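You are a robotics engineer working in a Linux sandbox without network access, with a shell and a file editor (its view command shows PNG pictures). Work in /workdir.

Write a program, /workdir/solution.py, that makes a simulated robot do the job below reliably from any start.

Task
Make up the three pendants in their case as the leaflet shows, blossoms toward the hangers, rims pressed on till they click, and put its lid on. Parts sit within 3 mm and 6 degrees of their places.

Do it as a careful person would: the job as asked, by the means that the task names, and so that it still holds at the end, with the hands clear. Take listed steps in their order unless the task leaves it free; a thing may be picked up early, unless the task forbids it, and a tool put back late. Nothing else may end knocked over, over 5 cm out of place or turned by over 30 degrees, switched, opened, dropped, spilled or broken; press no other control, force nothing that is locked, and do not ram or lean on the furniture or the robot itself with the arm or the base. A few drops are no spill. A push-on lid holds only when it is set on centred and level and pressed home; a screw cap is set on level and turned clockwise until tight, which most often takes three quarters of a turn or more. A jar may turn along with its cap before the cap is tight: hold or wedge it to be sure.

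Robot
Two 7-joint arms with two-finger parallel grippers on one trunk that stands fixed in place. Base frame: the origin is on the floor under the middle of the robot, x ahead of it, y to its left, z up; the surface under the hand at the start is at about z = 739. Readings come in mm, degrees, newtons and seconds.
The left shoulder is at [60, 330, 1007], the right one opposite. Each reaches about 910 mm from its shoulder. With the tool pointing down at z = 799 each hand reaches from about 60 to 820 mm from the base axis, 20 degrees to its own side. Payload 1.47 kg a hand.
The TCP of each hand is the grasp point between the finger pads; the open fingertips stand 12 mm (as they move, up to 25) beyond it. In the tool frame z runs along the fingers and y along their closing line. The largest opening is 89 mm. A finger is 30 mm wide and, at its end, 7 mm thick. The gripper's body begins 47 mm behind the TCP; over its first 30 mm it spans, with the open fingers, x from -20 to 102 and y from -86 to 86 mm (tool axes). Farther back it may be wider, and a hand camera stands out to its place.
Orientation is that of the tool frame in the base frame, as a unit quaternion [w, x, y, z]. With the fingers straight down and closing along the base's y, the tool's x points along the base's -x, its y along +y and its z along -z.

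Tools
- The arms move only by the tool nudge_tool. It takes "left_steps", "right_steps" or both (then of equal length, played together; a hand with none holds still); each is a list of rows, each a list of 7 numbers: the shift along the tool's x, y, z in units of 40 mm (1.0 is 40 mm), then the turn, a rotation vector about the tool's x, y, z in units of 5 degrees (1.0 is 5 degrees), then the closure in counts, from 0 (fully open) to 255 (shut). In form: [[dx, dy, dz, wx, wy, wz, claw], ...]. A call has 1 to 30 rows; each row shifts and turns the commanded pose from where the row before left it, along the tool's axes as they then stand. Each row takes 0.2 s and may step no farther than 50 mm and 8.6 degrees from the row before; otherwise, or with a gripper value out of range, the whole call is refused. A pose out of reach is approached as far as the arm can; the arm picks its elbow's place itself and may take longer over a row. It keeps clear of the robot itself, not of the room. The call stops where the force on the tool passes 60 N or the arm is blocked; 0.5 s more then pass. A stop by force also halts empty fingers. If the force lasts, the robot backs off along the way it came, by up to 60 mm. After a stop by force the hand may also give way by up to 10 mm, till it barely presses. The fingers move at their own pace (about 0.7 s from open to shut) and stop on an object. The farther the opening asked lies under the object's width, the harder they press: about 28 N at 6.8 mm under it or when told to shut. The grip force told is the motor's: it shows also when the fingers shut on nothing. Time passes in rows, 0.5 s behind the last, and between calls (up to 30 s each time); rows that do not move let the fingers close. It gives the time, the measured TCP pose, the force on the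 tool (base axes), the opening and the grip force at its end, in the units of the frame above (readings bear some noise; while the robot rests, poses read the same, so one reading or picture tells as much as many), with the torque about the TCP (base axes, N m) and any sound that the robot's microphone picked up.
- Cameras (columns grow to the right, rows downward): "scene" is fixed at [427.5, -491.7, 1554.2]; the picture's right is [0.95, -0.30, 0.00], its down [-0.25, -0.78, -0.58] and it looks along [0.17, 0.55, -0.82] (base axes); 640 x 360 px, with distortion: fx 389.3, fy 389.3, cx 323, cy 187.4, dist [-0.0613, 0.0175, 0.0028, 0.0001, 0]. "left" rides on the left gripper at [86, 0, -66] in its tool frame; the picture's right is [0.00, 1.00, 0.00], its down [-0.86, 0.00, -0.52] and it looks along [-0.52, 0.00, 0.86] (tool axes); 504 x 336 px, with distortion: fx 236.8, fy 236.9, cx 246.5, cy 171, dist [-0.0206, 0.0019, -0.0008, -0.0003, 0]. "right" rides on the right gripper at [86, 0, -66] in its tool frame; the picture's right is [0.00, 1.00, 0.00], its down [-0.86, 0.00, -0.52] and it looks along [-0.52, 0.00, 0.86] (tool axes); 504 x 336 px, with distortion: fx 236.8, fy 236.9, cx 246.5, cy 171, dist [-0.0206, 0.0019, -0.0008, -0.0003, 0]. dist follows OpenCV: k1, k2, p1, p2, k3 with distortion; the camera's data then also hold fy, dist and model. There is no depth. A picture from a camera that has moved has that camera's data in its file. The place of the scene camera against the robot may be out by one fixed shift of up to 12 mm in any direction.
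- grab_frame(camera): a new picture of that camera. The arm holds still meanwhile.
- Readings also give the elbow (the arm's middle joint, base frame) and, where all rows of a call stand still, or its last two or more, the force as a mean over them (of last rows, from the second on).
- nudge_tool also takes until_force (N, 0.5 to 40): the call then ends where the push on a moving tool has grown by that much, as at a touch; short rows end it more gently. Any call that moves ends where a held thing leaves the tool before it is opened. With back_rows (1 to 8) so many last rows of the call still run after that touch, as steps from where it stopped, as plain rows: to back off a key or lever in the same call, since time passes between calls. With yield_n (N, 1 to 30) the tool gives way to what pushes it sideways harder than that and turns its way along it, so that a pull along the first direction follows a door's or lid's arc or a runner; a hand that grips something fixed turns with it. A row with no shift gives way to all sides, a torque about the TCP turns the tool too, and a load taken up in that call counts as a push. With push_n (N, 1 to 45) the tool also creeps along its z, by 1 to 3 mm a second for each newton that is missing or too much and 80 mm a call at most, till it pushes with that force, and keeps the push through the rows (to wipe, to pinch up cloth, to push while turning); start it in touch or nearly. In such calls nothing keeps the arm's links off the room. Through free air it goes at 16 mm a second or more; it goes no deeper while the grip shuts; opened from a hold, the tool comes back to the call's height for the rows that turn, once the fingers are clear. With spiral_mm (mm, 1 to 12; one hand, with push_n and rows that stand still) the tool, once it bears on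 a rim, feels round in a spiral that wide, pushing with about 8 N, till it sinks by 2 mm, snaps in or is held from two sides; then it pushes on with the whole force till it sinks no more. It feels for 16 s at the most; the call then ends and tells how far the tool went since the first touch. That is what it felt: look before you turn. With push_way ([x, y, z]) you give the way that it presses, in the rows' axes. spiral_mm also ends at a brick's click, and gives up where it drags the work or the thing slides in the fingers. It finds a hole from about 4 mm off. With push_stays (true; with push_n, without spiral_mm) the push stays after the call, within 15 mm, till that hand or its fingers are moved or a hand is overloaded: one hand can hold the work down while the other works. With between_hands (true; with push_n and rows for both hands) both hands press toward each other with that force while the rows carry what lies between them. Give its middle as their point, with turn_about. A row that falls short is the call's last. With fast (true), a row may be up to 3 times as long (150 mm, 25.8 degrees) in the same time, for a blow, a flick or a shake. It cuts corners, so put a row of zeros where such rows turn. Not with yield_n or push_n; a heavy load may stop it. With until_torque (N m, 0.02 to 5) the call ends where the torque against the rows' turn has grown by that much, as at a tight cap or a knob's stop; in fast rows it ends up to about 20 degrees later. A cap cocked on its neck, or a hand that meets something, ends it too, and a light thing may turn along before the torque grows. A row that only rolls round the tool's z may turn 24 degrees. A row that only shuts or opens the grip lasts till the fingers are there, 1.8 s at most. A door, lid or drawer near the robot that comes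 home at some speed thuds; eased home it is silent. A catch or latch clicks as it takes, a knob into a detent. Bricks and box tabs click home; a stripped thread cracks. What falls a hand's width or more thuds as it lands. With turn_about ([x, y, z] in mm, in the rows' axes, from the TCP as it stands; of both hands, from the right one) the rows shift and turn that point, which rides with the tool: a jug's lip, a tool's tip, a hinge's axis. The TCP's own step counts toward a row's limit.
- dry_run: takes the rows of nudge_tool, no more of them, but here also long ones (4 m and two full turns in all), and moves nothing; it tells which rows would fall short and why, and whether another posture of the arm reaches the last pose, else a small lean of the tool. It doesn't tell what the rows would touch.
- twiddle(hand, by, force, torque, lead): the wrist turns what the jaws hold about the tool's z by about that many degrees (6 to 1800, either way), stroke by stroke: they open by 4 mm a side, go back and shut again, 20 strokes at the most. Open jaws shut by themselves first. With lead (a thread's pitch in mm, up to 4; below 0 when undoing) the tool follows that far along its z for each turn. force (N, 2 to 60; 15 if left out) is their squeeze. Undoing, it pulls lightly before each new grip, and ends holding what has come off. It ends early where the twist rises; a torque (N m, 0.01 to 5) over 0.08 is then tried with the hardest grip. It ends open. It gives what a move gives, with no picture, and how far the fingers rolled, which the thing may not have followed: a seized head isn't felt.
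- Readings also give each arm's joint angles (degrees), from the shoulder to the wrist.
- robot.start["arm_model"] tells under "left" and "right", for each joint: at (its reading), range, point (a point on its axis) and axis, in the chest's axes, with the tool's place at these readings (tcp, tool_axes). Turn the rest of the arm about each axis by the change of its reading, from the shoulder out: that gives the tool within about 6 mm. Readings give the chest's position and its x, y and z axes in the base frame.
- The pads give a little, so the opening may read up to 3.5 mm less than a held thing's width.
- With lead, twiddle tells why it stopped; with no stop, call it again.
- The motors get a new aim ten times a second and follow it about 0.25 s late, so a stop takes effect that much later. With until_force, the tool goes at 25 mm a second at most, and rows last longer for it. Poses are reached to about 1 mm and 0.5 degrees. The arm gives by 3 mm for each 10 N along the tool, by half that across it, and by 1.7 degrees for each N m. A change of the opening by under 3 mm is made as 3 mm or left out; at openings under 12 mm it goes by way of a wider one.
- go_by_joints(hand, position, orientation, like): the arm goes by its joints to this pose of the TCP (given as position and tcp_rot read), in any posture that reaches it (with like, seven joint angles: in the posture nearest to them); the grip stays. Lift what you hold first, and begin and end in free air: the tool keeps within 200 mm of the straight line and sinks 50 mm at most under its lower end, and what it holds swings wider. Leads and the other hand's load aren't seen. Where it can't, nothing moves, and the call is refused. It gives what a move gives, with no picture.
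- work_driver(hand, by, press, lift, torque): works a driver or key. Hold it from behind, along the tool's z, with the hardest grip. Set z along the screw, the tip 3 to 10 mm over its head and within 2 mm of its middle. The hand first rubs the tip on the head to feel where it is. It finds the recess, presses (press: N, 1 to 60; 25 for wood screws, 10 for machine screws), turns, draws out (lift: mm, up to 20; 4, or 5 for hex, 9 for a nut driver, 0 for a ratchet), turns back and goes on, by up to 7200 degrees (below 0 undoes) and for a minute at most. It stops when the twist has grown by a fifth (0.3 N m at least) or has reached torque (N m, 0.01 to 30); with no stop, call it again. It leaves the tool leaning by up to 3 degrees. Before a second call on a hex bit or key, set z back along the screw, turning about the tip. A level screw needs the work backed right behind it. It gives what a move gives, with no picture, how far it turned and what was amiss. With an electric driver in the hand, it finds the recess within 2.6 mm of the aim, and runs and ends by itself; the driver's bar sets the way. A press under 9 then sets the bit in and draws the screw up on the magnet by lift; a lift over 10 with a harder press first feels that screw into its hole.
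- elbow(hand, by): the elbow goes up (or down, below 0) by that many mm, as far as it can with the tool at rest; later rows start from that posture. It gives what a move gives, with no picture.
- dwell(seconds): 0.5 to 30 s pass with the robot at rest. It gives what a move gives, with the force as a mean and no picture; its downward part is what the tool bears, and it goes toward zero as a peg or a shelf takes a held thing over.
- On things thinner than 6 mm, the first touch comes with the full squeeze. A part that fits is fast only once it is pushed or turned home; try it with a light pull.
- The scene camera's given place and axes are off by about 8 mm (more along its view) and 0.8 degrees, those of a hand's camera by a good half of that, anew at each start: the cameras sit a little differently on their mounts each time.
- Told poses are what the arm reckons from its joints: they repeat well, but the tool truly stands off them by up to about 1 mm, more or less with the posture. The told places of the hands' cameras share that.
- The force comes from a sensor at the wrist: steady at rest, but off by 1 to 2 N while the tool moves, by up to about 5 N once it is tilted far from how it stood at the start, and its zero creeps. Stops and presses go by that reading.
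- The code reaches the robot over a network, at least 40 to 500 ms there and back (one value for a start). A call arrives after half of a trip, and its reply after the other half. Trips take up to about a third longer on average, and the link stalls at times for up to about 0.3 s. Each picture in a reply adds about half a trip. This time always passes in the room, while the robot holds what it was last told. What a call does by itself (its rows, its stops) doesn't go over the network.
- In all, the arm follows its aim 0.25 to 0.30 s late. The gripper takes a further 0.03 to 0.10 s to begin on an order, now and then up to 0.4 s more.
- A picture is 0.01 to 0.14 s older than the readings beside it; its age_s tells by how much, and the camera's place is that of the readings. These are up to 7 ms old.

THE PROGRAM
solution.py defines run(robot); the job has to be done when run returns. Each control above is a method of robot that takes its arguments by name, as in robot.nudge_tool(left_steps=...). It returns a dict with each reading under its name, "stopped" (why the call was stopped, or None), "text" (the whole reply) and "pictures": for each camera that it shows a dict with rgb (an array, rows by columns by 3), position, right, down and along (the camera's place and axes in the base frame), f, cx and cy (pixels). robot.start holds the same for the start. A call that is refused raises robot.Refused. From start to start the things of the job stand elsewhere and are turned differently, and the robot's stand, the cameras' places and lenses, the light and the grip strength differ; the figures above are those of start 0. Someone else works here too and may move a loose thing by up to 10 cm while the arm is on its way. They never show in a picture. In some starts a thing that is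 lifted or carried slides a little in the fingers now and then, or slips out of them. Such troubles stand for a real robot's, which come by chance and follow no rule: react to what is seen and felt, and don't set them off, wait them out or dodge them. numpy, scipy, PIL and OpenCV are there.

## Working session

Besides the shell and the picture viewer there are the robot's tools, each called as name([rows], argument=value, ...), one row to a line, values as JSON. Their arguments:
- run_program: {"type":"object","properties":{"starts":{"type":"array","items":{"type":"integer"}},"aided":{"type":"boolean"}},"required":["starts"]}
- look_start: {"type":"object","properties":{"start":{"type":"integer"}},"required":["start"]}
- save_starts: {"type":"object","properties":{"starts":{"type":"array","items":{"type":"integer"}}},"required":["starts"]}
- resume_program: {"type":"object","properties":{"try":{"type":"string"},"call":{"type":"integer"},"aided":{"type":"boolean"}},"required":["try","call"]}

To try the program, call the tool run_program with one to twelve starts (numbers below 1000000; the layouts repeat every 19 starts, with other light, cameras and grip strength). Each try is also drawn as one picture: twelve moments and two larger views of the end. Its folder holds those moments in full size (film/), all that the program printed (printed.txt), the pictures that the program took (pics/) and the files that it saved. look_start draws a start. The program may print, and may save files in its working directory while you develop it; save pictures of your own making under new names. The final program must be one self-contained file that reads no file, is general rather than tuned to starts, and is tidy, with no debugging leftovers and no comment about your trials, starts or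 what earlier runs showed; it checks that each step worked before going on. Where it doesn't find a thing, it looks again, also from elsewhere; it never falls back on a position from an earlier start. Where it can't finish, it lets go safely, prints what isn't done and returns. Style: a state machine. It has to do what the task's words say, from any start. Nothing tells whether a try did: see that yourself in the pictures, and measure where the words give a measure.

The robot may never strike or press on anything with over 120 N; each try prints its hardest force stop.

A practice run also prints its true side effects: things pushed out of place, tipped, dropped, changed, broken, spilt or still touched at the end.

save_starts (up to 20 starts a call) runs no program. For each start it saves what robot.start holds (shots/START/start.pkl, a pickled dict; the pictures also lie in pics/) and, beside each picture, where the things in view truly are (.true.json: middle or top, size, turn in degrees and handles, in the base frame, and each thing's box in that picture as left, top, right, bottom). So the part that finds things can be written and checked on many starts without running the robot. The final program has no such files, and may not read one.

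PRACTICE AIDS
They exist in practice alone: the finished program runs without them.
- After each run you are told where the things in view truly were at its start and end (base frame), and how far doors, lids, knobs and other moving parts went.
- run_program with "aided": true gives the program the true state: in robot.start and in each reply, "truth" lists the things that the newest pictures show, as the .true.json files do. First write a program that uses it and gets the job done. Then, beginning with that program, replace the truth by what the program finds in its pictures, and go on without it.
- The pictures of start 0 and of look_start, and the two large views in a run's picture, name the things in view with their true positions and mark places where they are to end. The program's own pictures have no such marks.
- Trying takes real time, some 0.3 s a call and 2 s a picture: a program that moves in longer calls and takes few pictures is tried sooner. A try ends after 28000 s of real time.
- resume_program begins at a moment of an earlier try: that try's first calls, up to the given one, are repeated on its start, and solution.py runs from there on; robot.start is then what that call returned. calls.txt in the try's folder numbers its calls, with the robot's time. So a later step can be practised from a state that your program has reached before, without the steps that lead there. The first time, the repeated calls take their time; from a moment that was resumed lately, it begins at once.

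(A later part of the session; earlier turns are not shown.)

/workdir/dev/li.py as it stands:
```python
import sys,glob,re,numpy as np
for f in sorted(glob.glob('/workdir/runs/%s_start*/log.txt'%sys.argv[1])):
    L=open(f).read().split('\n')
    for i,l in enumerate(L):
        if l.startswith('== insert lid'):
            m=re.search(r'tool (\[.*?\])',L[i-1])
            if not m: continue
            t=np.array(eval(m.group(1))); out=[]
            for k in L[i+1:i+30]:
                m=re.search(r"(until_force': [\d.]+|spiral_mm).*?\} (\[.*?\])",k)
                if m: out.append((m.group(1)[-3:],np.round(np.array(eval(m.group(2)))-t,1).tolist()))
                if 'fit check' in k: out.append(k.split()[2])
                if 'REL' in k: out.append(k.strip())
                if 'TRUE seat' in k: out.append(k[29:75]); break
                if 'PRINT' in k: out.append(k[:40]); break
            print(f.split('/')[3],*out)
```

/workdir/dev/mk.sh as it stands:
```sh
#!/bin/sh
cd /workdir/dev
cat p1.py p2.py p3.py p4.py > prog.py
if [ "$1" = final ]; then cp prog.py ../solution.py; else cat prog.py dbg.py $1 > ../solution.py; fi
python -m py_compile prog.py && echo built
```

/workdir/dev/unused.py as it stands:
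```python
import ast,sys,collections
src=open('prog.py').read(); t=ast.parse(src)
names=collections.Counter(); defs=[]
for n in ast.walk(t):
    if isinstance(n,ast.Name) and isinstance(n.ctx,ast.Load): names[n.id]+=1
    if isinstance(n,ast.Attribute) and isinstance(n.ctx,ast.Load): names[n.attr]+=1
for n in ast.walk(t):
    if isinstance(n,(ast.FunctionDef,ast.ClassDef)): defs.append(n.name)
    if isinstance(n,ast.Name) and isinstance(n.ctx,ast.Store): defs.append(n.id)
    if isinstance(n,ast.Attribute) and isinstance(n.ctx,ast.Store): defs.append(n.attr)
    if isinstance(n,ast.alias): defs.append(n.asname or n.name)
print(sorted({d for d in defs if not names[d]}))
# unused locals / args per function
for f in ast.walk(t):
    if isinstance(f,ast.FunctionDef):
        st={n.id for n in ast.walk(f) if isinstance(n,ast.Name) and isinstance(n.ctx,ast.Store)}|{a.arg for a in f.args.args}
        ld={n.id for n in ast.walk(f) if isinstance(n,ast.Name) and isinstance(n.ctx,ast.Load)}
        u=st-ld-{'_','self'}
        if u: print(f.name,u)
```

run_program(starts=[312,313,314,315,316,317,318], aided=true)

```text
start 312: the program ran to its end; ended at 645 s after 342 calls; force stops 0; side effects: none; picture: runs/034_start312/film.png
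truly, at the start (base frame, mm): pendant case middle [656.0, -80.0, 754.0], turned -75.0 degrees; oval brass setting middle [759.0, 262.0, 745.0], turned -88.0 degrees; oval picture glass middle [500.0, -268.0, 747.0], turned -12.0 degrees; round brass setting middle [770.0, -245.0, 745.0], turned -103.0 degrees; round picture glass middle [490.0, 224.0, 747.0], turned 61.0 degrees; square brass setting middle [761.0, 134.0, 745.0], turned 9.0 degrees; square picture glass middle [693.0, 140.0, 747.0], turned 165.0 degrees; glazed case lid middle [817.0, -82.0, 764.0], turned -98.0 degrees; oval bronze rim middle [534.0, 14.0, 746.0], turned 70.0 degrees; round bronze rim middle [535.0, -194.0, 746.0], turned 57.0 degrees; square bronze rim middle [558.0, 130.0, 746.0], turned -143.0 degrees; purple painted pane middle [673.0, -467.0, 792.0], turned -85.0 degrees; blue painted pane middle [714.0, -464.0, 792.0], turned -85.0 degrees; red painted pane middle [756.0, -460.0, 792.0], turned -85.0 degrees; pane rack middle [735.0, -462.0, 754.0], turned -85.0 degrees; yellow painted pane middle [797.0, -457.0, 792.0], turned -85.0 degrees
truly, at the end (base frame, mm): pendant case middle [652.0, -80.0, 754.0], turned -76.0 degrees; oval brass setting middle [637.0, -16.0, 766.0], turned -76.0 degrees; oval picture glass middle [631.0, -18.0, 771.0], turned -76.0 degrees; round brass setting middle [653.0, -81.0, 766.0], turned -76.0 degrees; round picture glass middle [647.0, -82.0, 771.0], turned -75.0 degrees; square brass setting middle [668.0, -144.0, 766.0], turned -76.0 degrees; square picture glass middle [662.0, -146.0, 771.0], turned -76.0 degrees; oval bronze rim middle [631.0, -17.0, 771.0], turned 103.0 degrees; round bronze rim middle [647.0, -83.0, 771.0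], turned 73.0 degrees; square bronze rim middle [662.0, -146.0, 771.0], turned -167.0 degrees; brown carton back bottom flap middle [520.0, 654.0, 752.0], turned to 0.0 degrees (shut 90.0, open 0.0); purple painted pane middle [673.0, -467.0, 792.0], turned -85.0 degrees; brown carton back wall middle [609.0, 661.0, 752.0], turned to 178.0 degrees (shut 90.0, open 0.0); red tape gun middle [660.0, 452.0, 770.0], turned 10.0 degrees; blue painted pane middle [714.0, -464.0, 792.0], turned -85.0 degrees
truly, parts that move: brown carton right bottom flap turns from 90 (shut) to 0 (open) degrees: -0 at the start, -0 to -0 on the way, -0 at the end; brown carton back bottom flap turns from 90 (shut) to 0 (open) degrees: 0 at the start, 0 to 0 on the way, 0 at the end; brown carton right wall turns from 90 (shut) to 0 (open) degrees: 2 at the start, 2 to 2 on the way, 2 at the end; brown carton back wall turns from 90 (shut) to 0 (open) degrees: 178 at the start, 178 to 178 on the way, 178 at the end; brown carton right top flap turns from 90 (shut) to 0 (open) degrees: -0 at the start, -0 to -0 on the way, -0 at the end; brown carton back top flap turns from 90 (shut) to 0 (open) degrees: 0 at the start, 0 to 0 on the way, 0 at the end
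The pendants are made up and the lid is on.

start 313: the program ran to its end; ended at 642 s after 320 calls; force stops 0; side effects: none; picture: runs/034_start313/film.png
truly, at the start (base frame, mm): pendant case middle [623.0, 34.0, 746.0], turned 84.0 degrees; oval brass setting middle [508.0, 140.0, 737.0], turned -70.0 degrees; oval picture glass middle [491.0, -43.0, 739.0], turned -95.0 degrees; round brass setting middle [722.0, -206.0, 737.0], turned -65.0 degrees; round picture glass middle [552.0, -139.0, 739.0], turned 111.0 degrees; square brass setting middle [526.0, -222.0, 737.0], turned -148.0 degrees; square picture glass middle [483.0, 227.0, 739.0], turned 21.0 degrees; glazed case lid middle [755.0, 7.0, 757.0], turned -89.0 degrees; oval bronze rim middle [444.0, -216.0, 738.0], turned -24.0 degrees; round bronze rim middle [495.0, -378.0, 738.0], turned -76.0 degrees; square bronze rim middle [641.0, 242.0, 738.0], turned 137.0 degrees; purple painted pane middle [553.0, -498.0, 781.0], turned -94.0 degrees; blue painted pane middle [592.0, -500.0, 781.0], turned -94.0 degrees; red painted pane middle [631.0, -503.0, 781.0], turned -94.0 degrees; pane rack middle [612.0, -501.0, 745.0], turned -94.0 degrees; yellow painted pane middle [670.0, -505.0, 781.0], turned -94.0 degrees
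truly, at the end (base frame, mm): pendant case middle [623.0, 34.0, 746.0], turned 84.0 degrees; oval brass setting middle [614.0, -34.0, 759.0], turned 84.0 degrees; oval picture glass middle [620.0, -35.0, 764.0], turned 83.0 degrees; round brass setting middle [621.0, 34.0, 759.0], turned 84.0 degrees; round picture glass middle [628.0, 33.0, 764.0], turned 84.0 degrees; square picture glass middle [635.0, 101.0, 764.0], turned 84.0 degrees; glazed case lid middle [623.0, 34.0, 773.0], turned -96.0 degrees; oval bronze rim middle [620.0, -35.0, 764.0], turned -96.0 degrees; round bronze rim middle [628.0, 33.0, 764.0], turned -23.0 degrees; square bronze rim middle [635.0, 101.0, 764.0], turned 174.0 degrees; purple painted pane middle [553.0, -498.0, 781.0], turned -94.0 degrees; blue painted pane middle [592.0, -500.0, 781.0], turned -94.0 degrees; red painted pane middle [631.0, -503.0, 781.0], turned -94.0 degrees; pane rack middle [612.0, -501.0, 745.0], turned -94.0 degrees; brown carton back bottom flap middle [567.0, 634.0, 744.0], turned to 0.0 degrees (shut 90.0, open 0.0); yellow painted pane middle [670.0, -505.0, 781.0], turned -94.0 degrees
truly, parts that move: brown carton right bottom flap turns from 90 (shut) to 0 (open) degrees: -0 at the start, -0 to -0 on the way, -0 at the end; brown carton back bottom flap turns from 90 (shut) to 0 (open) degrees: 0 at the start, 0 to 0 on the way, 0 at the end; brown carton back wall turns from 90 (shut) to 0 (open) degrees: 178 at the start, 178 to 178 on the way, 178 at the end; brown carton right wall turns from 90 (shut) to 0 (open) degrees: 2 at the start, 2 to 2 on the way, 2 at the end; brown carton back top flap turns from 90 (shut) to 0 (open) degrees: 0 at the start, 0 to 0 on the way, 0 at the end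; brown carton right top flap turns from 90 (shut) to 0 (open) degrees: -0 at the start, -0 to -0 on the way, -0 at the end
aim: something slipped out of the left hand
The pendants are made up and the lid is on.

start 314: the program ran to its end; ended at 550 s after 299 calls; force stops 0; side effects: none; picture: runs/034_start314/film.png
truly, at the start (base frame, mm): pendant case middle [554.0, -8.0, 754.0], turned -18.0 degrees; oval brass setting middle [789.0, 223.0, 746.0], turned -116.0 degrees; oval picture glass middle [592.0, -198.0, 748.0], turned 62.0 degrees; round brass setting middle [439.0, -202.0, 746.0], turned 141.0 degrees; round picture glass middle [544.0, 259.0, 748.0], turned 110.0 degrees; square brass setting middle [409.0, 122.0, 746.0], turned 2.0 degrees; square picture glass middle [671.0, 284.0, 748.0], turned 115.0 degrees; glazed case lid middle [796.0, 4.0, 765.0], turned 100.0 degrees; oval bronze rim middle [748.0, -221.0, 747.0], turned 143.0 degrees; round bronze rim middle [638.0, -292.0, 747.0], turned -150.0 degrees; square bronze rim middle [688.0, 175.0, 747.0], turned -85.0 degrees
truly, at the end (base frame, mm): pendant case middle [554.0, -8.0, 754.0], turned -18.0 degrees; oval brass setting middle [492.0, 13.0, 767.0], turned -18.0 degrees; oval picture glass middle [491.0, 8.0, 772.0], turned -17.0 degrees; round brass setting middle [553.0, -7.0, 767.0], turned -19.0 degrees; round picture glass middle [551.0, -13.0, 772.0], turned -19.0 degrees; square brass setting middle [615.0, -28.0, 767.0], turned -17.0 degrees; square picture glass middle [614.0, -34.0, 772.0], turned -17.0 degrees; glazed case lid middle [554.0, -8.0, 780.0], turned 162.0 degrees; oval bronze rim middle [490.0, 7.0, 772.0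], turned 162.0 degrees; round bronze rim middle [551.0, -13.0, 772.0], turned -167.0 degrees; square bronze rim middle [614.0, -33.0, 772.0], turned -107.0 degrees; brown carton right bottom flap middle [479.0, 668.0, 746.0], turned to -0.0 degrees (shut 90.0, open 0.0); brown carton back bottom flap middle [472.0, 697.0, 753.0], turned to 0.0 degrees (shut 90.0, open 0.0); purple painted pane middle [628.0, -423.0, 792.0], turned -85.0 degrees; red tape gun middle [613.0, 496.0, 771.0], turned 10.0 degrees; brown carton right wall middle [563.0, 675.0, 746.0], turned to 2.0 degrees (shut 90.0, open 0.0)
truly, parts that move: brown carton right bottom flap turns from 90 (shut) to 0 (open) degrees: -0 at the start, -0 to -0 on the way, -0 at the end; brown carton back bottom flap turns from 90 (shut) to 0 (open) degrees: 0 at the start, 0 to 0 on the way, 0 at the end; brown carton right wall turns from 90 (shut) to 0 (open) degrees: 2 at the start, 2 to 2 on the way, 2 at the end; brown carton right top flap turns from 90 (shut) to 0 (open) degrees: -0 at the start, -0 to -0 on the way, -0 at the end; brown carton back wall turns from 90 (shut) to 0 (open) degrees: 178 at the start, 178 to 178 on the way, 178 at the end
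The pendants are made up and the lid is on.

start 315: the program ran to its end; ended at 653 s after 310 calls; force stops 0; side effects: none; picture: runs/034_start315/film.png
truly, at the start (base frame, mm): pendant case middle [499.0, 64.0, 759.0], turned 5.0 degrees; oval brass setting middle [530.0, 315.0, 750.0], turned -127.0 degrees; oval picture glass middle [574.0, -108.0, 752.0], turned -161.0 degrees; round brass setting middle [486.0, -107.0, 750.0], turned 26.0 degrees; round picture glass middle [440.0, 208.0, 752.0], turned 98.0 degrees; square brass setting middle [726.0, 154.0, 750.0], turned 176.0 degrees; square picture glass middle [580.0, 242.0, 752.0], turned 27.0 degrees; glazed case lid middle [733.0, -13.0, 770.0], turned -85.0 degrees; oval bronze rim middle [624.0, -226.0, 751.0], turned 176.0 degrees; round bronze rim middle [752.0, -214.0, 751.0], turned -102.0 degrees; square bronze rim middle [660.0, 332.0, 751.0], turned 159.0 degrees; purple painted pane middle [529.0, -400.0, 794.0], turned -92.0 degrees; blue painted pane middle [569.0, -402.0, 794.0], turned -92.0 degrees; red painted pane middle [608.0, -403.0, 794.0], turned -92.0 degrees; pane rack middle [589.0, -402.0, 758.0], turned -92.0 degrees; yellow painted pane middle [648.0, -405.0, 794.0], turned -92.0 degrees
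truly, at the end (base frame, mm): pendant case middle [499.0, 64.0, 759.0], turned 4.0 degrees; oval brass setting middle [431.0, 60.0, 772.0], turned 5.0 degrees; oval picture glass middle [431.0, 53.0, 777.0], turned 3.0 degrees; round brass setting middle [498.0, 65.0, 772.0], turned 4.0 degrees; round picture glass middle [499.0, 59.0, 777.0], turned 6.0 degrees; square brass setting middle [566.0, 70.0, 772.0], turned 5.0 degrees; square picture glass middle [567.0, 64.0, 777.0], turned 6.0 degrees; glazed case lid middle [499.0, 64.0, 785.0], turned 4.0 degrees; oval bronze rim middle [431.0, 53.0, 777.0], turned -175.0 degrees; round bronze rim middle [499.0, 58.0, 777.0], turned 51.0 degrees; square bronze rim middle [567.0, 64.0, 777.0], turned -84.0 degrees; purple painted pane middle [529.0, -400.0, 794.0], turned -92.0 degrees; blue painted pane middle [569.0, -402.0, 794.0], turned -92.0 degrees; red painted pane middle [608.0, -403.0, 794.0], turned -92.0 degrees; pane rack middle [589.0, -402.0, 758.0], turned -92.0 degrees; lantern base middle [587.0, -567.0, 808.0], turned -92.0 degrees
truly, parts that move: brown carton back bottom flap turns from 90 (shut) to 0 (open) degrees: 0 at the start, 0 to 0 on the way, 0 at the end; brown carton back wall turns from 90 (shut) to 0 (open) degrees: 178 at the start, 178 to 178 on the way, 178 at the end
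aim: something slipped out of the left hand
The pendants are made up and the lid is on.

start 316: the program ran to its end; ended at 647 s after 289 calls; force stops 0; side effects: none; picture: runs/034_start316/film.png
truly, at the start (base frame, mm): pendant case middle [577.0, 4.0, 760.0], turned 98.0 degrees; oval brass setting middle [401.0, -50.0, 751.0], turned 57.0 degrees; oval picture glass middle [368.0, -153.0, 753.0], turned 17.0 degrees; round brass setting middle [480.0, -158.0, 751.0], turned -116.0 degrees; round picture glass middle [732.0, -122.0, 753.0], turned 66.0 degrees; square brass setting middle [673.0, 251.0, 751.0], turned 52.0 degrees; square picture glass middle [605.0, 186.0, 753.0], turned 140.0 degrees; glazed case lid middle [766.0, 153.0, 770.0], turned 81.0 degrees; oval bronze rim middle [629.0, -184.0, 751.0], turned -99.0 degrees; round bronze rim middle [645.0, -257.0, 751.0], turned -84.0 degrees; square bronze rim middle [539.0, 198.0, 751.0], turned -37.0 degrees; purple painted pane middle [516.0, -457.0, 797.0], turned -94.0 degrees; blue painted pane middle [558.0, -460.0, 797.0], turned -94.0 degrees; red painted pane middle [599.0, -463.0, 797.0], turned -94.0 degrees; pane rack middle [579.0, -462.0, 760.0], turned -94.0 degrees; yellow painted pane middle [641.0, -466.0, 797.0], turned -94.0 degrees
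truly, at the end (base frame, mm): pendant case middle [577.0, 4.0, 760.0], turned 98.0 degrees; oval brass setting middle [586.0, -63.0, 772.0], turned 99.0 degrees; oval picture glass middle [592.0, -62.0, 778.0], turned 101.0 degrees; round brass setting middle [576.0, 4.0, 772.0], turned 99.0 degrees; round picture glass middle [582.0, 6.0, 778.0], turned 97.0 degrees; square brass setting middle [566.0, 71.0, 772.0], turned 98.0 degrees; square picture glass middle [572.0, 72.0, 778.0], turned 98.0 degrees; glazed case lid middle [577.0, 4.0, 786.0], turned 98.0 degrees; oval bronze rim middle [592.0, -62.0, 777.0], turned -80.0 degrees; round bronze rim middle [582.0, 5.0, 777.0], turned -46.0 degrees; square bronze rim middle [573.0, 72.0, 777.0], turned 8.0 degrees; purple painted pane middle [516.0, -457.0, 797.0], turned -94.0 degrees; blue painted pane middle [558.0, -460.0, 797.0], turned -94.0 degrees; red painted pane middle [599.0, -463.0, 797.0], turned -94.0 degrees; pane rack middle [579.0, -462.0, 760.0], turned -94.0 degrees; yellow painted pane middle [641.0, -466.0, 797.0], turned -94.0 degrees
truly, parts that move: brown carton right bottom flap turns from 90 (shut) to 0 (open) degrees: -0 at the start, -0 to -0 on the way, -0 at the end; brown carton back top flap turns from 90 (shut) to 0 (open) degrees: 0 at the start, 0 to 0 on the way, 0 at the end; brown carton back wall turns from 90 (shut) to 0 (open) degrees: 178 at the start, 178 to 178 on the way, 178 at the end; brown carton right wall turns from 90 (shut) to 0 (open) degrees: 2 at the start, 2 to 2 on the way, 2 at the end
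The pendants are made up and the lid is on.

start 317: the program ran to its end; ended at 543 s after 297 calls; force stops 0; side effects: none; picture: runs/034_start317/film.png
truly, at the start (base frame, mm): pendant case middle [613.0, 33.0, 746.0], turned -87.0 degrees; oval brass setting middle [742.0, 311.0, 737.0], turned -67.0 degrees; oval picture glass middle [617.0, -136.0, 739.0], turned -60.0 degrees; round brass setting middle [488.0, -48.0, 737.0], turned -101.0 degrees; round picture glass middle [445.0, 284.0, 739.0], turned 61.0 degrees; square brass setting middle [644.0, 266.0, 737.0], turned 74.0 degrees; square picture glass middle [532.0, 252.0, 739.0], turned 8.0 degrees; glazed case lid middle [753.0, -35.0, 757.0], turned 106.0 degrees; oval bronze rim middle [755.0, -219.0, 738.0], turned 98.0 degrees; round bronze rim middle [502.0, -192.0, 738.0], turned -92.0 degrees; square bronze rim middle [518.0, 124.0, 738.0], turned -159.0 degrees; purple painted pane middle [582.0, -386.0, 784.0], turned -90.0 degrees; blue painted pane middle [623.0, -386.0, 784.0], turned -90.0 degrees; red tape gun middle [648.0, 531.0, 762.0], turned 5.0 degrees; red painted pane middle [665.0, -386.0, 784.0], turned -90.0 degrees; pane rack middle [644.0, -386.0, 746.0], turned -90.0 degrees
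truly, at the end (base frame, mm): pendant case middle [613.0, 33.0, 746.0], turned -87.0 degrees; oval brass setting middle [610.0, 100.0, 758.0], turned -88.0 degrees; oval picture glass middle [604.0, 100.0, 764.0], turned -87.0 degrees; round brass setting middle [614.0, 34.0, 758.0], turned -88.0 degrees; round picture glass middle [607.0, 34.0, 764.0], turned -88.0 degrees; square brass setting middle [617.0, -34.0, 758.0], turned -85.0 degrees; square picture glass middle [611.0, -35.0, 764.0], turned -85.0 degrees; glazed case lid middle [613.0, 33.0, 772.0], turned 93.0 degrees; oval bronze rim middle [604.0, 99.0, 764.0], turned 92.0 degrees; round bronze rim middle [607.0, 34.0, 764.0], turned -90.0 degrees; square bronze rim middle [611.0, -34.0, 764.0], turned -175.0 degrees; purple painted pane middle [582.0, -386.0, 784.0], turned -90.0 degrees; blue painted pane middle [623.0, -386.0, 784.0], turned -90.0 degrees; red painted pane middle [665.0, -386.0, 784.0], turned -90.0 degrees; brown carton right bottom flap middle [530.0, 714.0, 738.0], turned to -0.0 degrees (shut 90.0, open 0.0); pane rack middle [644.0, -386.0, 746.0], turned -90.0 degrees
truly, parts that move: brown carton right bottom flap turns from 90 (shut) to 0 (open) degrees: -0 at the start, -0 to -0 on the way, -0 at the end; brown carton back bottom flap turns from 90 (shut) to 0 (open) degrees: 0 at the start, 0 to 0 on the way, 0 at the end; brown carton right wall turns from 90 (shut) to 0 (open) degrees: 2 at the start, 2 to 2 on the way, 2 at the end
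The pendants are made up and the lid is on.

start 318: the program ran to its end; ended at 596 s after 334 calls; force stops 0; side effects: none; picture: runs/034_start318/film.png
truly, at the start (base frame, mm): pendant case middle [592.0, -27.0, 751.0], turned -94.0 degrees; oval brass setting middle [467.0, -7.0, 742.0], turned 132.0 degrees; oval picture glass middle [420.0, -178.0, 744.0], turned 70.0 degrees; round brass setting middle [468.0, -88.0, 742.0], turned -107.0 degrees; round picture glass middle [849.0, 178.0, 744.0], turned -5.0 degrees; square brass setting middle [690.0, 227.0, 742.0], turned 132.0 degrees; square picture glass middle [494.0, 71.0, 744.0], turned 164.0 degrees; glazed case lid middle [753.0, -18.0, 763.0], turned -76.0 degrees; oval bronze rim middle [705.0, -188.0, 743.0], turned -134.0 degrees; round bronze rim middle [628.0, -322.0, 743.0], turned 109.0 degrees; square bronze rim middle [422.0, 180.0, 743.0], turned 176.0 degrees; purple painted pane middle [543.0, -455.0, 788.0], turned -96.0 degrees; blue painted pane middle [583.0, -459.0, 788.0], turned -96.0 degrees; red painted pane middle [624.0, -464.0, 788.0], turned -96.0 degrees; pane rack middle [604.0, -462.0, 751.0], turned -96.0 degrees; yellow painted pane middle [664.0, -468.0, 788.0], turned -96.0 degrees
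truly, at the end (base frame, mm): pendant case middle [592.0, -27.0, 751.0], turned -94.0 degrees; oval brass setting middle [598.0, 42.0, 764.0], turned -93.0 degrees; oval picture glass middle [591.0, 43.0, 770.0], turned -93.0 degrees; round brass setting middle [594.0, -27.0, 764.0], turned -94.0 degrees; round picture glass middle [588.0, -27.0, 770.0], turned -92.0 degrees; square brass setting middle [588.0, -97.0, 764.0], turned -93.0 degrees; square picture glass middle [582.0, -97.0, 770.0], turned -93.0 degrees; glazed case lid middle [593.0, -27.0, 778.0], turned -94.0 degrees; oval bronze rim middle [591.0, 43.0, 770.0], turned -93.0 degrees; round bronze rim middle [587.0, -27.0, 770.0], turned 136.0 degrees; square bronze rim middle [582.0, -97.0, 770.0], turned 177.0 degrees; purple painted pane middle [543.0, -455.0, 788.0], turned -96.0 degrees; blue painted pane middle [583.0, -459.0, 788.0], turned -96.0 degrees; red painted pane middle [624.0, -464.0, 788.0], turned -96.0 degrees; pane rack middle [604.0, -462.0, 751.0], turned -96.0 degrees; lantern base middle [590.0, -626.0, 800.0], turned -96.0 degrees
truly, parts that move: brown carton right wall turns from 90 (shut) to 0 (open) degrees: 2 at the start, 2 to 2 on the way, 2 at the end; brown carton right top flap turns from 90 (shut) to 0 (open) degrees: -0 at the start, -0 to -0 on the way, -0 at the end
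aim: something slipped out of the right hand
The pendants are made up and the lid is on.
```

```bash
cd /workdir/dev; ls ../runs | tail -15; python3 li.py 034; grep "TRUE.*lid" ../runs/034_start312/log.txt | tail -5
```

```text
032_start304
032_start305
033_start306
033_start307
033_start308
033_start309
033_start310
033_start311
034_start312
034_start313
034_start314
034_start315
034_start316
034_start317
034_start318
034_start312 ('4.0', [0.3, -0.8, 0.2]) (': 8', [-0.1, -0.7, 0.2]) (' 15', [0.1, -0.8, 0.1]) 0.68 REL [0.8, 0.5, 0.6] 0.2 tilt 1.1  ([0.0, 0.0], -0.2, 0.0, 'tilt', 0.0, 0) [756.
034_start313 ('4.0', [0.5, -0.1, 0.8]) (': 8', [0.1, -0.1, 0.8]) (' 15', [0.4, 0.1, 0.9]) 0.62 REL [0.5, -0.8, 0.9] 0.0 tilt 0.6  ([0.0, 0.0], -0.6, 0.0, 'tilt', 0.0, 0) [749.
034_start314 ('4.0', [-0.4, 0.5, 0.6]) (': 8', [-0.5, 0.0, 0.6]) (' 15', [-0.5, 0.1, 0.7]) 0.64 REL [-0.3, 0.2, 0.1] -0.1 tilt 0.4  ([0.0, 0.0], -0.3, 0.0, 'tilt', 0.0, 0) [757.
034_start315 ('4.0', [0.3, 0.4, 1.0]) (': 8', [0.3, -0.1, 1.1]) (' 15', [0.3, -0.5, 0.5]) 0.67 REL [-0.9, 0.1, 0.6] 0.1 tilt 0.4  ([0.0, 0.0], -0.7, 0.0, 'tilt', 0.0, 0) [762.
034_start316 ('4.0', [-0.0, 0.2, 0.2]) (': 8', [-0.0, 0.3, 0.2]) (' 15', [-0.2, 0.5, 0.2]) 0.69 REL [-0.7, -0.7, 0.5] 0.4 tilt 0.2  ([0.0, 0.0], 0.2, 0.0, 'tilt', 0.0, 0) [762.0
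034_start317 ('4.0', [0.2, 0.3, 0.3]) (': 8', [-0.1, -0.1, 0.3]) (' 15', [-0.1, -0.2, 0.2]) 0.66 REL [0.1, -0.2, 0.6] 0.2 tilt 0.3  ([0.0, 0.0], 0.0, 0.0, 'tilt', 0.0, 0) [748.0
034_start318 ('4.0', [0.4, 0.7, 0.7]) (': 8', [0.1, 0.3, 0.6]) (' 15', [0.1, 0.3, 0.6]) 0.68 REL [0.6, 0.2, 0.6] 0.2 tilt 0.1  ([-1.0, 0.0], -0.3, 0.0, 'tilt', 0.0, 0) [754
    TRUE seat-minus-thing lid ([0.0, 0.0], -0.2, 0.0, 'tilt', 0.0, 0) [756.0, 802.0] case [652.0, -80.0, 754.0] -76.0
```

```bash
cd /workdir/dev; ./mk.sh final; awk 'length>110' ../solution.py; python3 unused.py; wc ../solution.py; ls ../runs/034_start312
```

```text
built
['_', '__call__', '__init__', '__matmul__', '__str__', 'align', 'check', 'find', 'finish', 'insert', 'pick', 'recover', 'set_down', 'survey']
straight {'points'}
keep {'normals'}
free {'points'}
 1868 11028 90773 ../solution.py
calls.txt
film
film.png
log.txt
pics
printed.txt
shots0.pkl
shots1.pkl
solution.py
```

View /workdir/runs/034_start312/film.png

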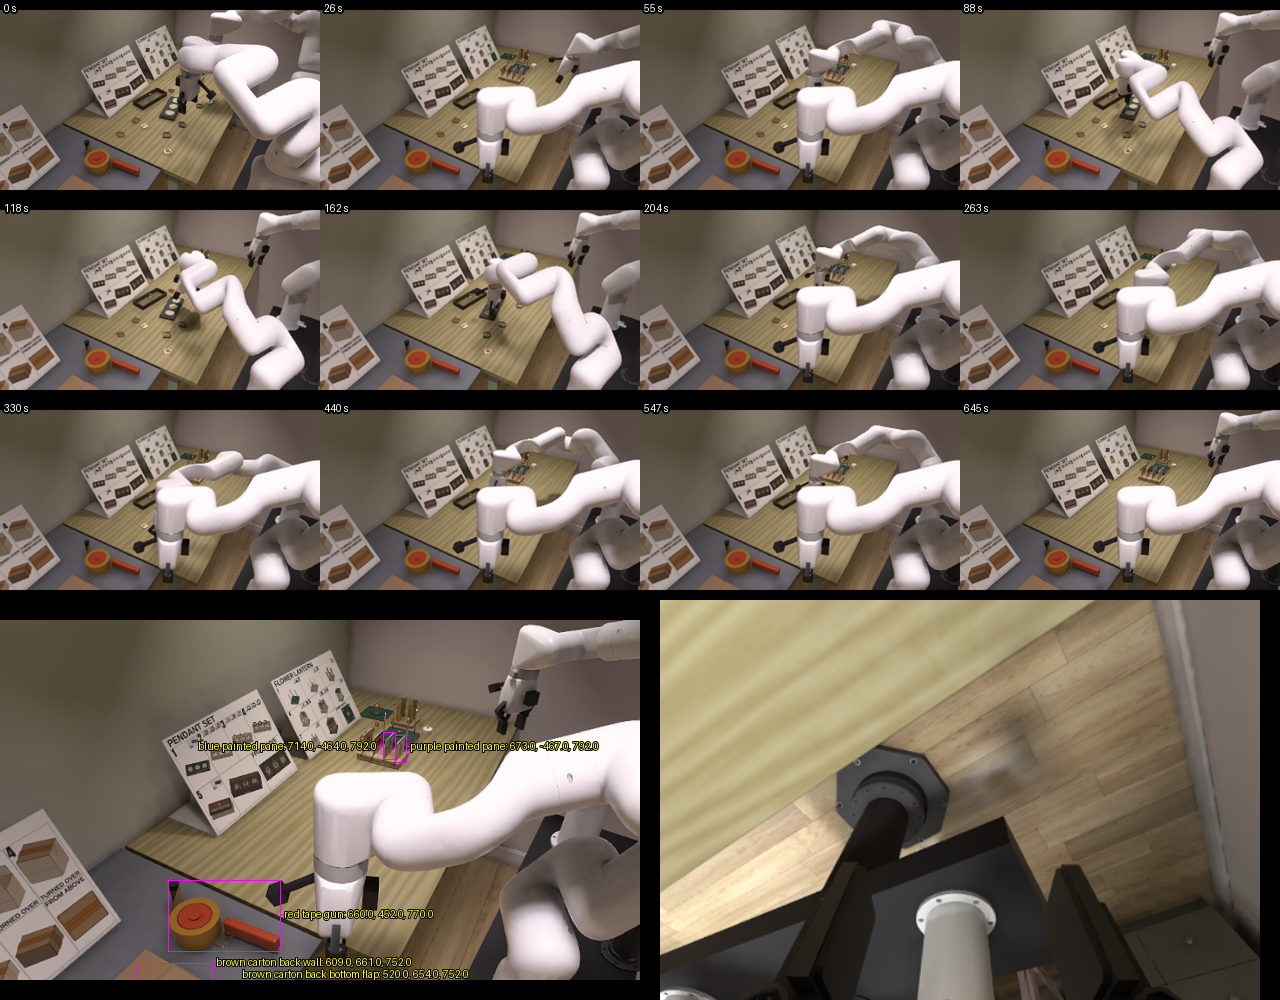

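```bash
cd /workdir/dev; tail -40 ../runs/034_start312/log.txt | cut -c1-220; cat ../runs/034_start312/printed.txt | tail -20 | cut -c1-200
```

```text
== aim lid
    329 623.1 nu r 13  [571.6, -122.0, 850.1] F [1.2, -1.2, -3.5]  w 16.7 q [-3, 16, 21, 136, -24, -2, 11]  
    shot 86
    fit refind_held 0.6 [576.15, -120.75, 793.64] yaw 104.1 tilt 0.2 moved [0.13, 0.11, -0.04] -0.2
    fit refind_held 0.62 [575.51, -120.12, 793.43] yaw 104.3 tilt 0.8 moved [0.19, 0.04, 1.26] 0.0
    fit refind_held 0.49 [575.06, -119.16, 790.86] yaw 104.5 tilt 0.3 moved [0.44, -0.4, 0.18] -0.2
    fit refind_held 0.42 [575.47, -118.03, 789.67] yaw 104.2 tilt 0.2 moved [0.14, -0.67, 0.49] -0.1
    fit refind_held 0.37 [576.11, -121.25, 787.61] yaw 104.4 tilt 0.2 moved [0.09, 0.31, -0.07] 0.1
    fit refind_held 0.36 [575.08, -115.72, 786.37] yaw 104.1 tilt 0.7 moved [-0.24, 0.93, 0.19] -0.2
    fit refind_case 0.66 [650.28, -78.95, 740.22] yaw -76.1 tilt 0.0 moved [-0.64, 0.59, -0.1] 0.1
    fit refind_case 0.66 [650.28, -78.95, 740.22] yaw -76.1 tilt 0.0 moved [0.36, -0.41, -0.1] 0.1
    fit refind_case 0.66 [650.28, -78.95, 740.22] yaw -76.1 tilt 0.0 moved [0.96, 0.59, -0.1] 0.1
    ERR held lid excess 0.1 ([-0.9, 0.2], 0.6, 0.1, 'tilt', 0.2, 1) [-26.5, 0.28, 50.08]
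    goal [650.28, -78.95, 755.01] tool [645.95, -80.13, 811.49]
== insert lid
    331 626.8 nu r 11  [646.2, -80.9, 821.0] F [0.8, -1.3, -3.6]  w 16.7 q [8, 31, 13, 116, -26, 2, 13]  
    332 630.2 nu r 14 {'until_force': 4.0} [646.3, -80.9, 811.7] F [1.8, -1.3, -2.2] ('T', [0.34, 0.15, 0.16]) w 16.7 q [8, 32, 12, 116, -26, 0, 14] stopped in row 14 (right hand): the force on the tool changed by as muc
    333 631.9 nu r 9 {'until_force': 8} [645.9, -80.8, 811.7] F [1.1, -1.4, -2.0] ('T', [0.3, 0.1, 0.16]) w 16.7 q [9, 32, 11, 116, -26, 0, 14] stopped in row 5 (right hand): the force on the tool changed by as much as w
    334 634.1 nu r 13 {'until_force': 15} [646.1, -80.9, 811.6] F [0.4, -1.2, -0.3] ('T', [0.07, -0.02, 0.06]) w 16.7 q [9, 32, 11, 116, -26, 0, 14] stopped in row 8 (right hand): the force on the tool changed by as much
    335 635.3 nu r 2  [646.1, -80.8, 811.7] F [1.2, -1.1, -0.9]  w 24.8 q [9, 32, 11, 116, -26, 1, 14]  
    336 636.8 nu r 4  [646.5, -81.1, 835.6] F [1.0, -1.2, -0.9]  w 24.8 q [6, 29, 15, 116, -25, 4, 12]  
== check lid
    337 638.2 nu r 4  [630.7, -52.5, 859.1] F [1.2, -1.3, -1.0]  w 66.4 q [10, 26, 14, 117, -24, 6, 15]  
    shot 87
    339 639.9 nu r 4  [661.5, -108.8, 860.8] F [0.6, -1.7, -0.8]  w 66.4 q [-3, 27, 22, 116, -20, 8, 4]  
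    shot 88
    fit refind_case 0.43 [650.23, -80.02, 740.32] yaw -76.2 tilt 0.0 moved [-0.05, -1.06, 0.0] -0.1
    fit refind_case 0.43 [650.26, -80.1, 740.32] yaw -76.2 tilt 0.0 moved [-0.01, -0.15, 0.0] -0.1
    fit refind_case 0.43 [650.3, -80.13, 740.32] yaw -76.2 tilt 0.0 moved [0.02, 0.42, 0.0] -0.2
    fit check 0.68 [649.54, -79.39, 755.71] yaw 104.1 tilt 1.1 moved [0.01, -0.07, 0.59] 0.2
    ERR check lid ([-2.0, 0.7], -0.3, 0.1, 'tilt', 1.1, 0)
    REL [0.8, 0.5, 0.6] 0.2 tilt 1.1
    TRUE seat-minus-thing lid ([0.0, 0.0], -0.2, 0.0, 'tilt', 0.0, 0) [756.0, 802.0] case [652.0, -80.0, 754.0] -76.0
== choose lid
== finish lid
    341 643.0 nu r 4  [660.8, -108.4, 929.9] F [1.0, -1.4, -1.1]  w 66.4 q [-9, 20, 30, 114, -14, 17, 0]  
    342 644.9 go r 0  [329.5, -470.1, 980.0] F [0.3, -0.9, -1.4]  w 66.4 q [-27, -34, 0, 145, 0, 68, 0]  
    YAWS [0, 0, 0, 0, 1, 0]
PRINT The pendants are made up and the lid is on.
RSS 418 cpu 44.51232997
The pendants are made up and the lid is on.
```

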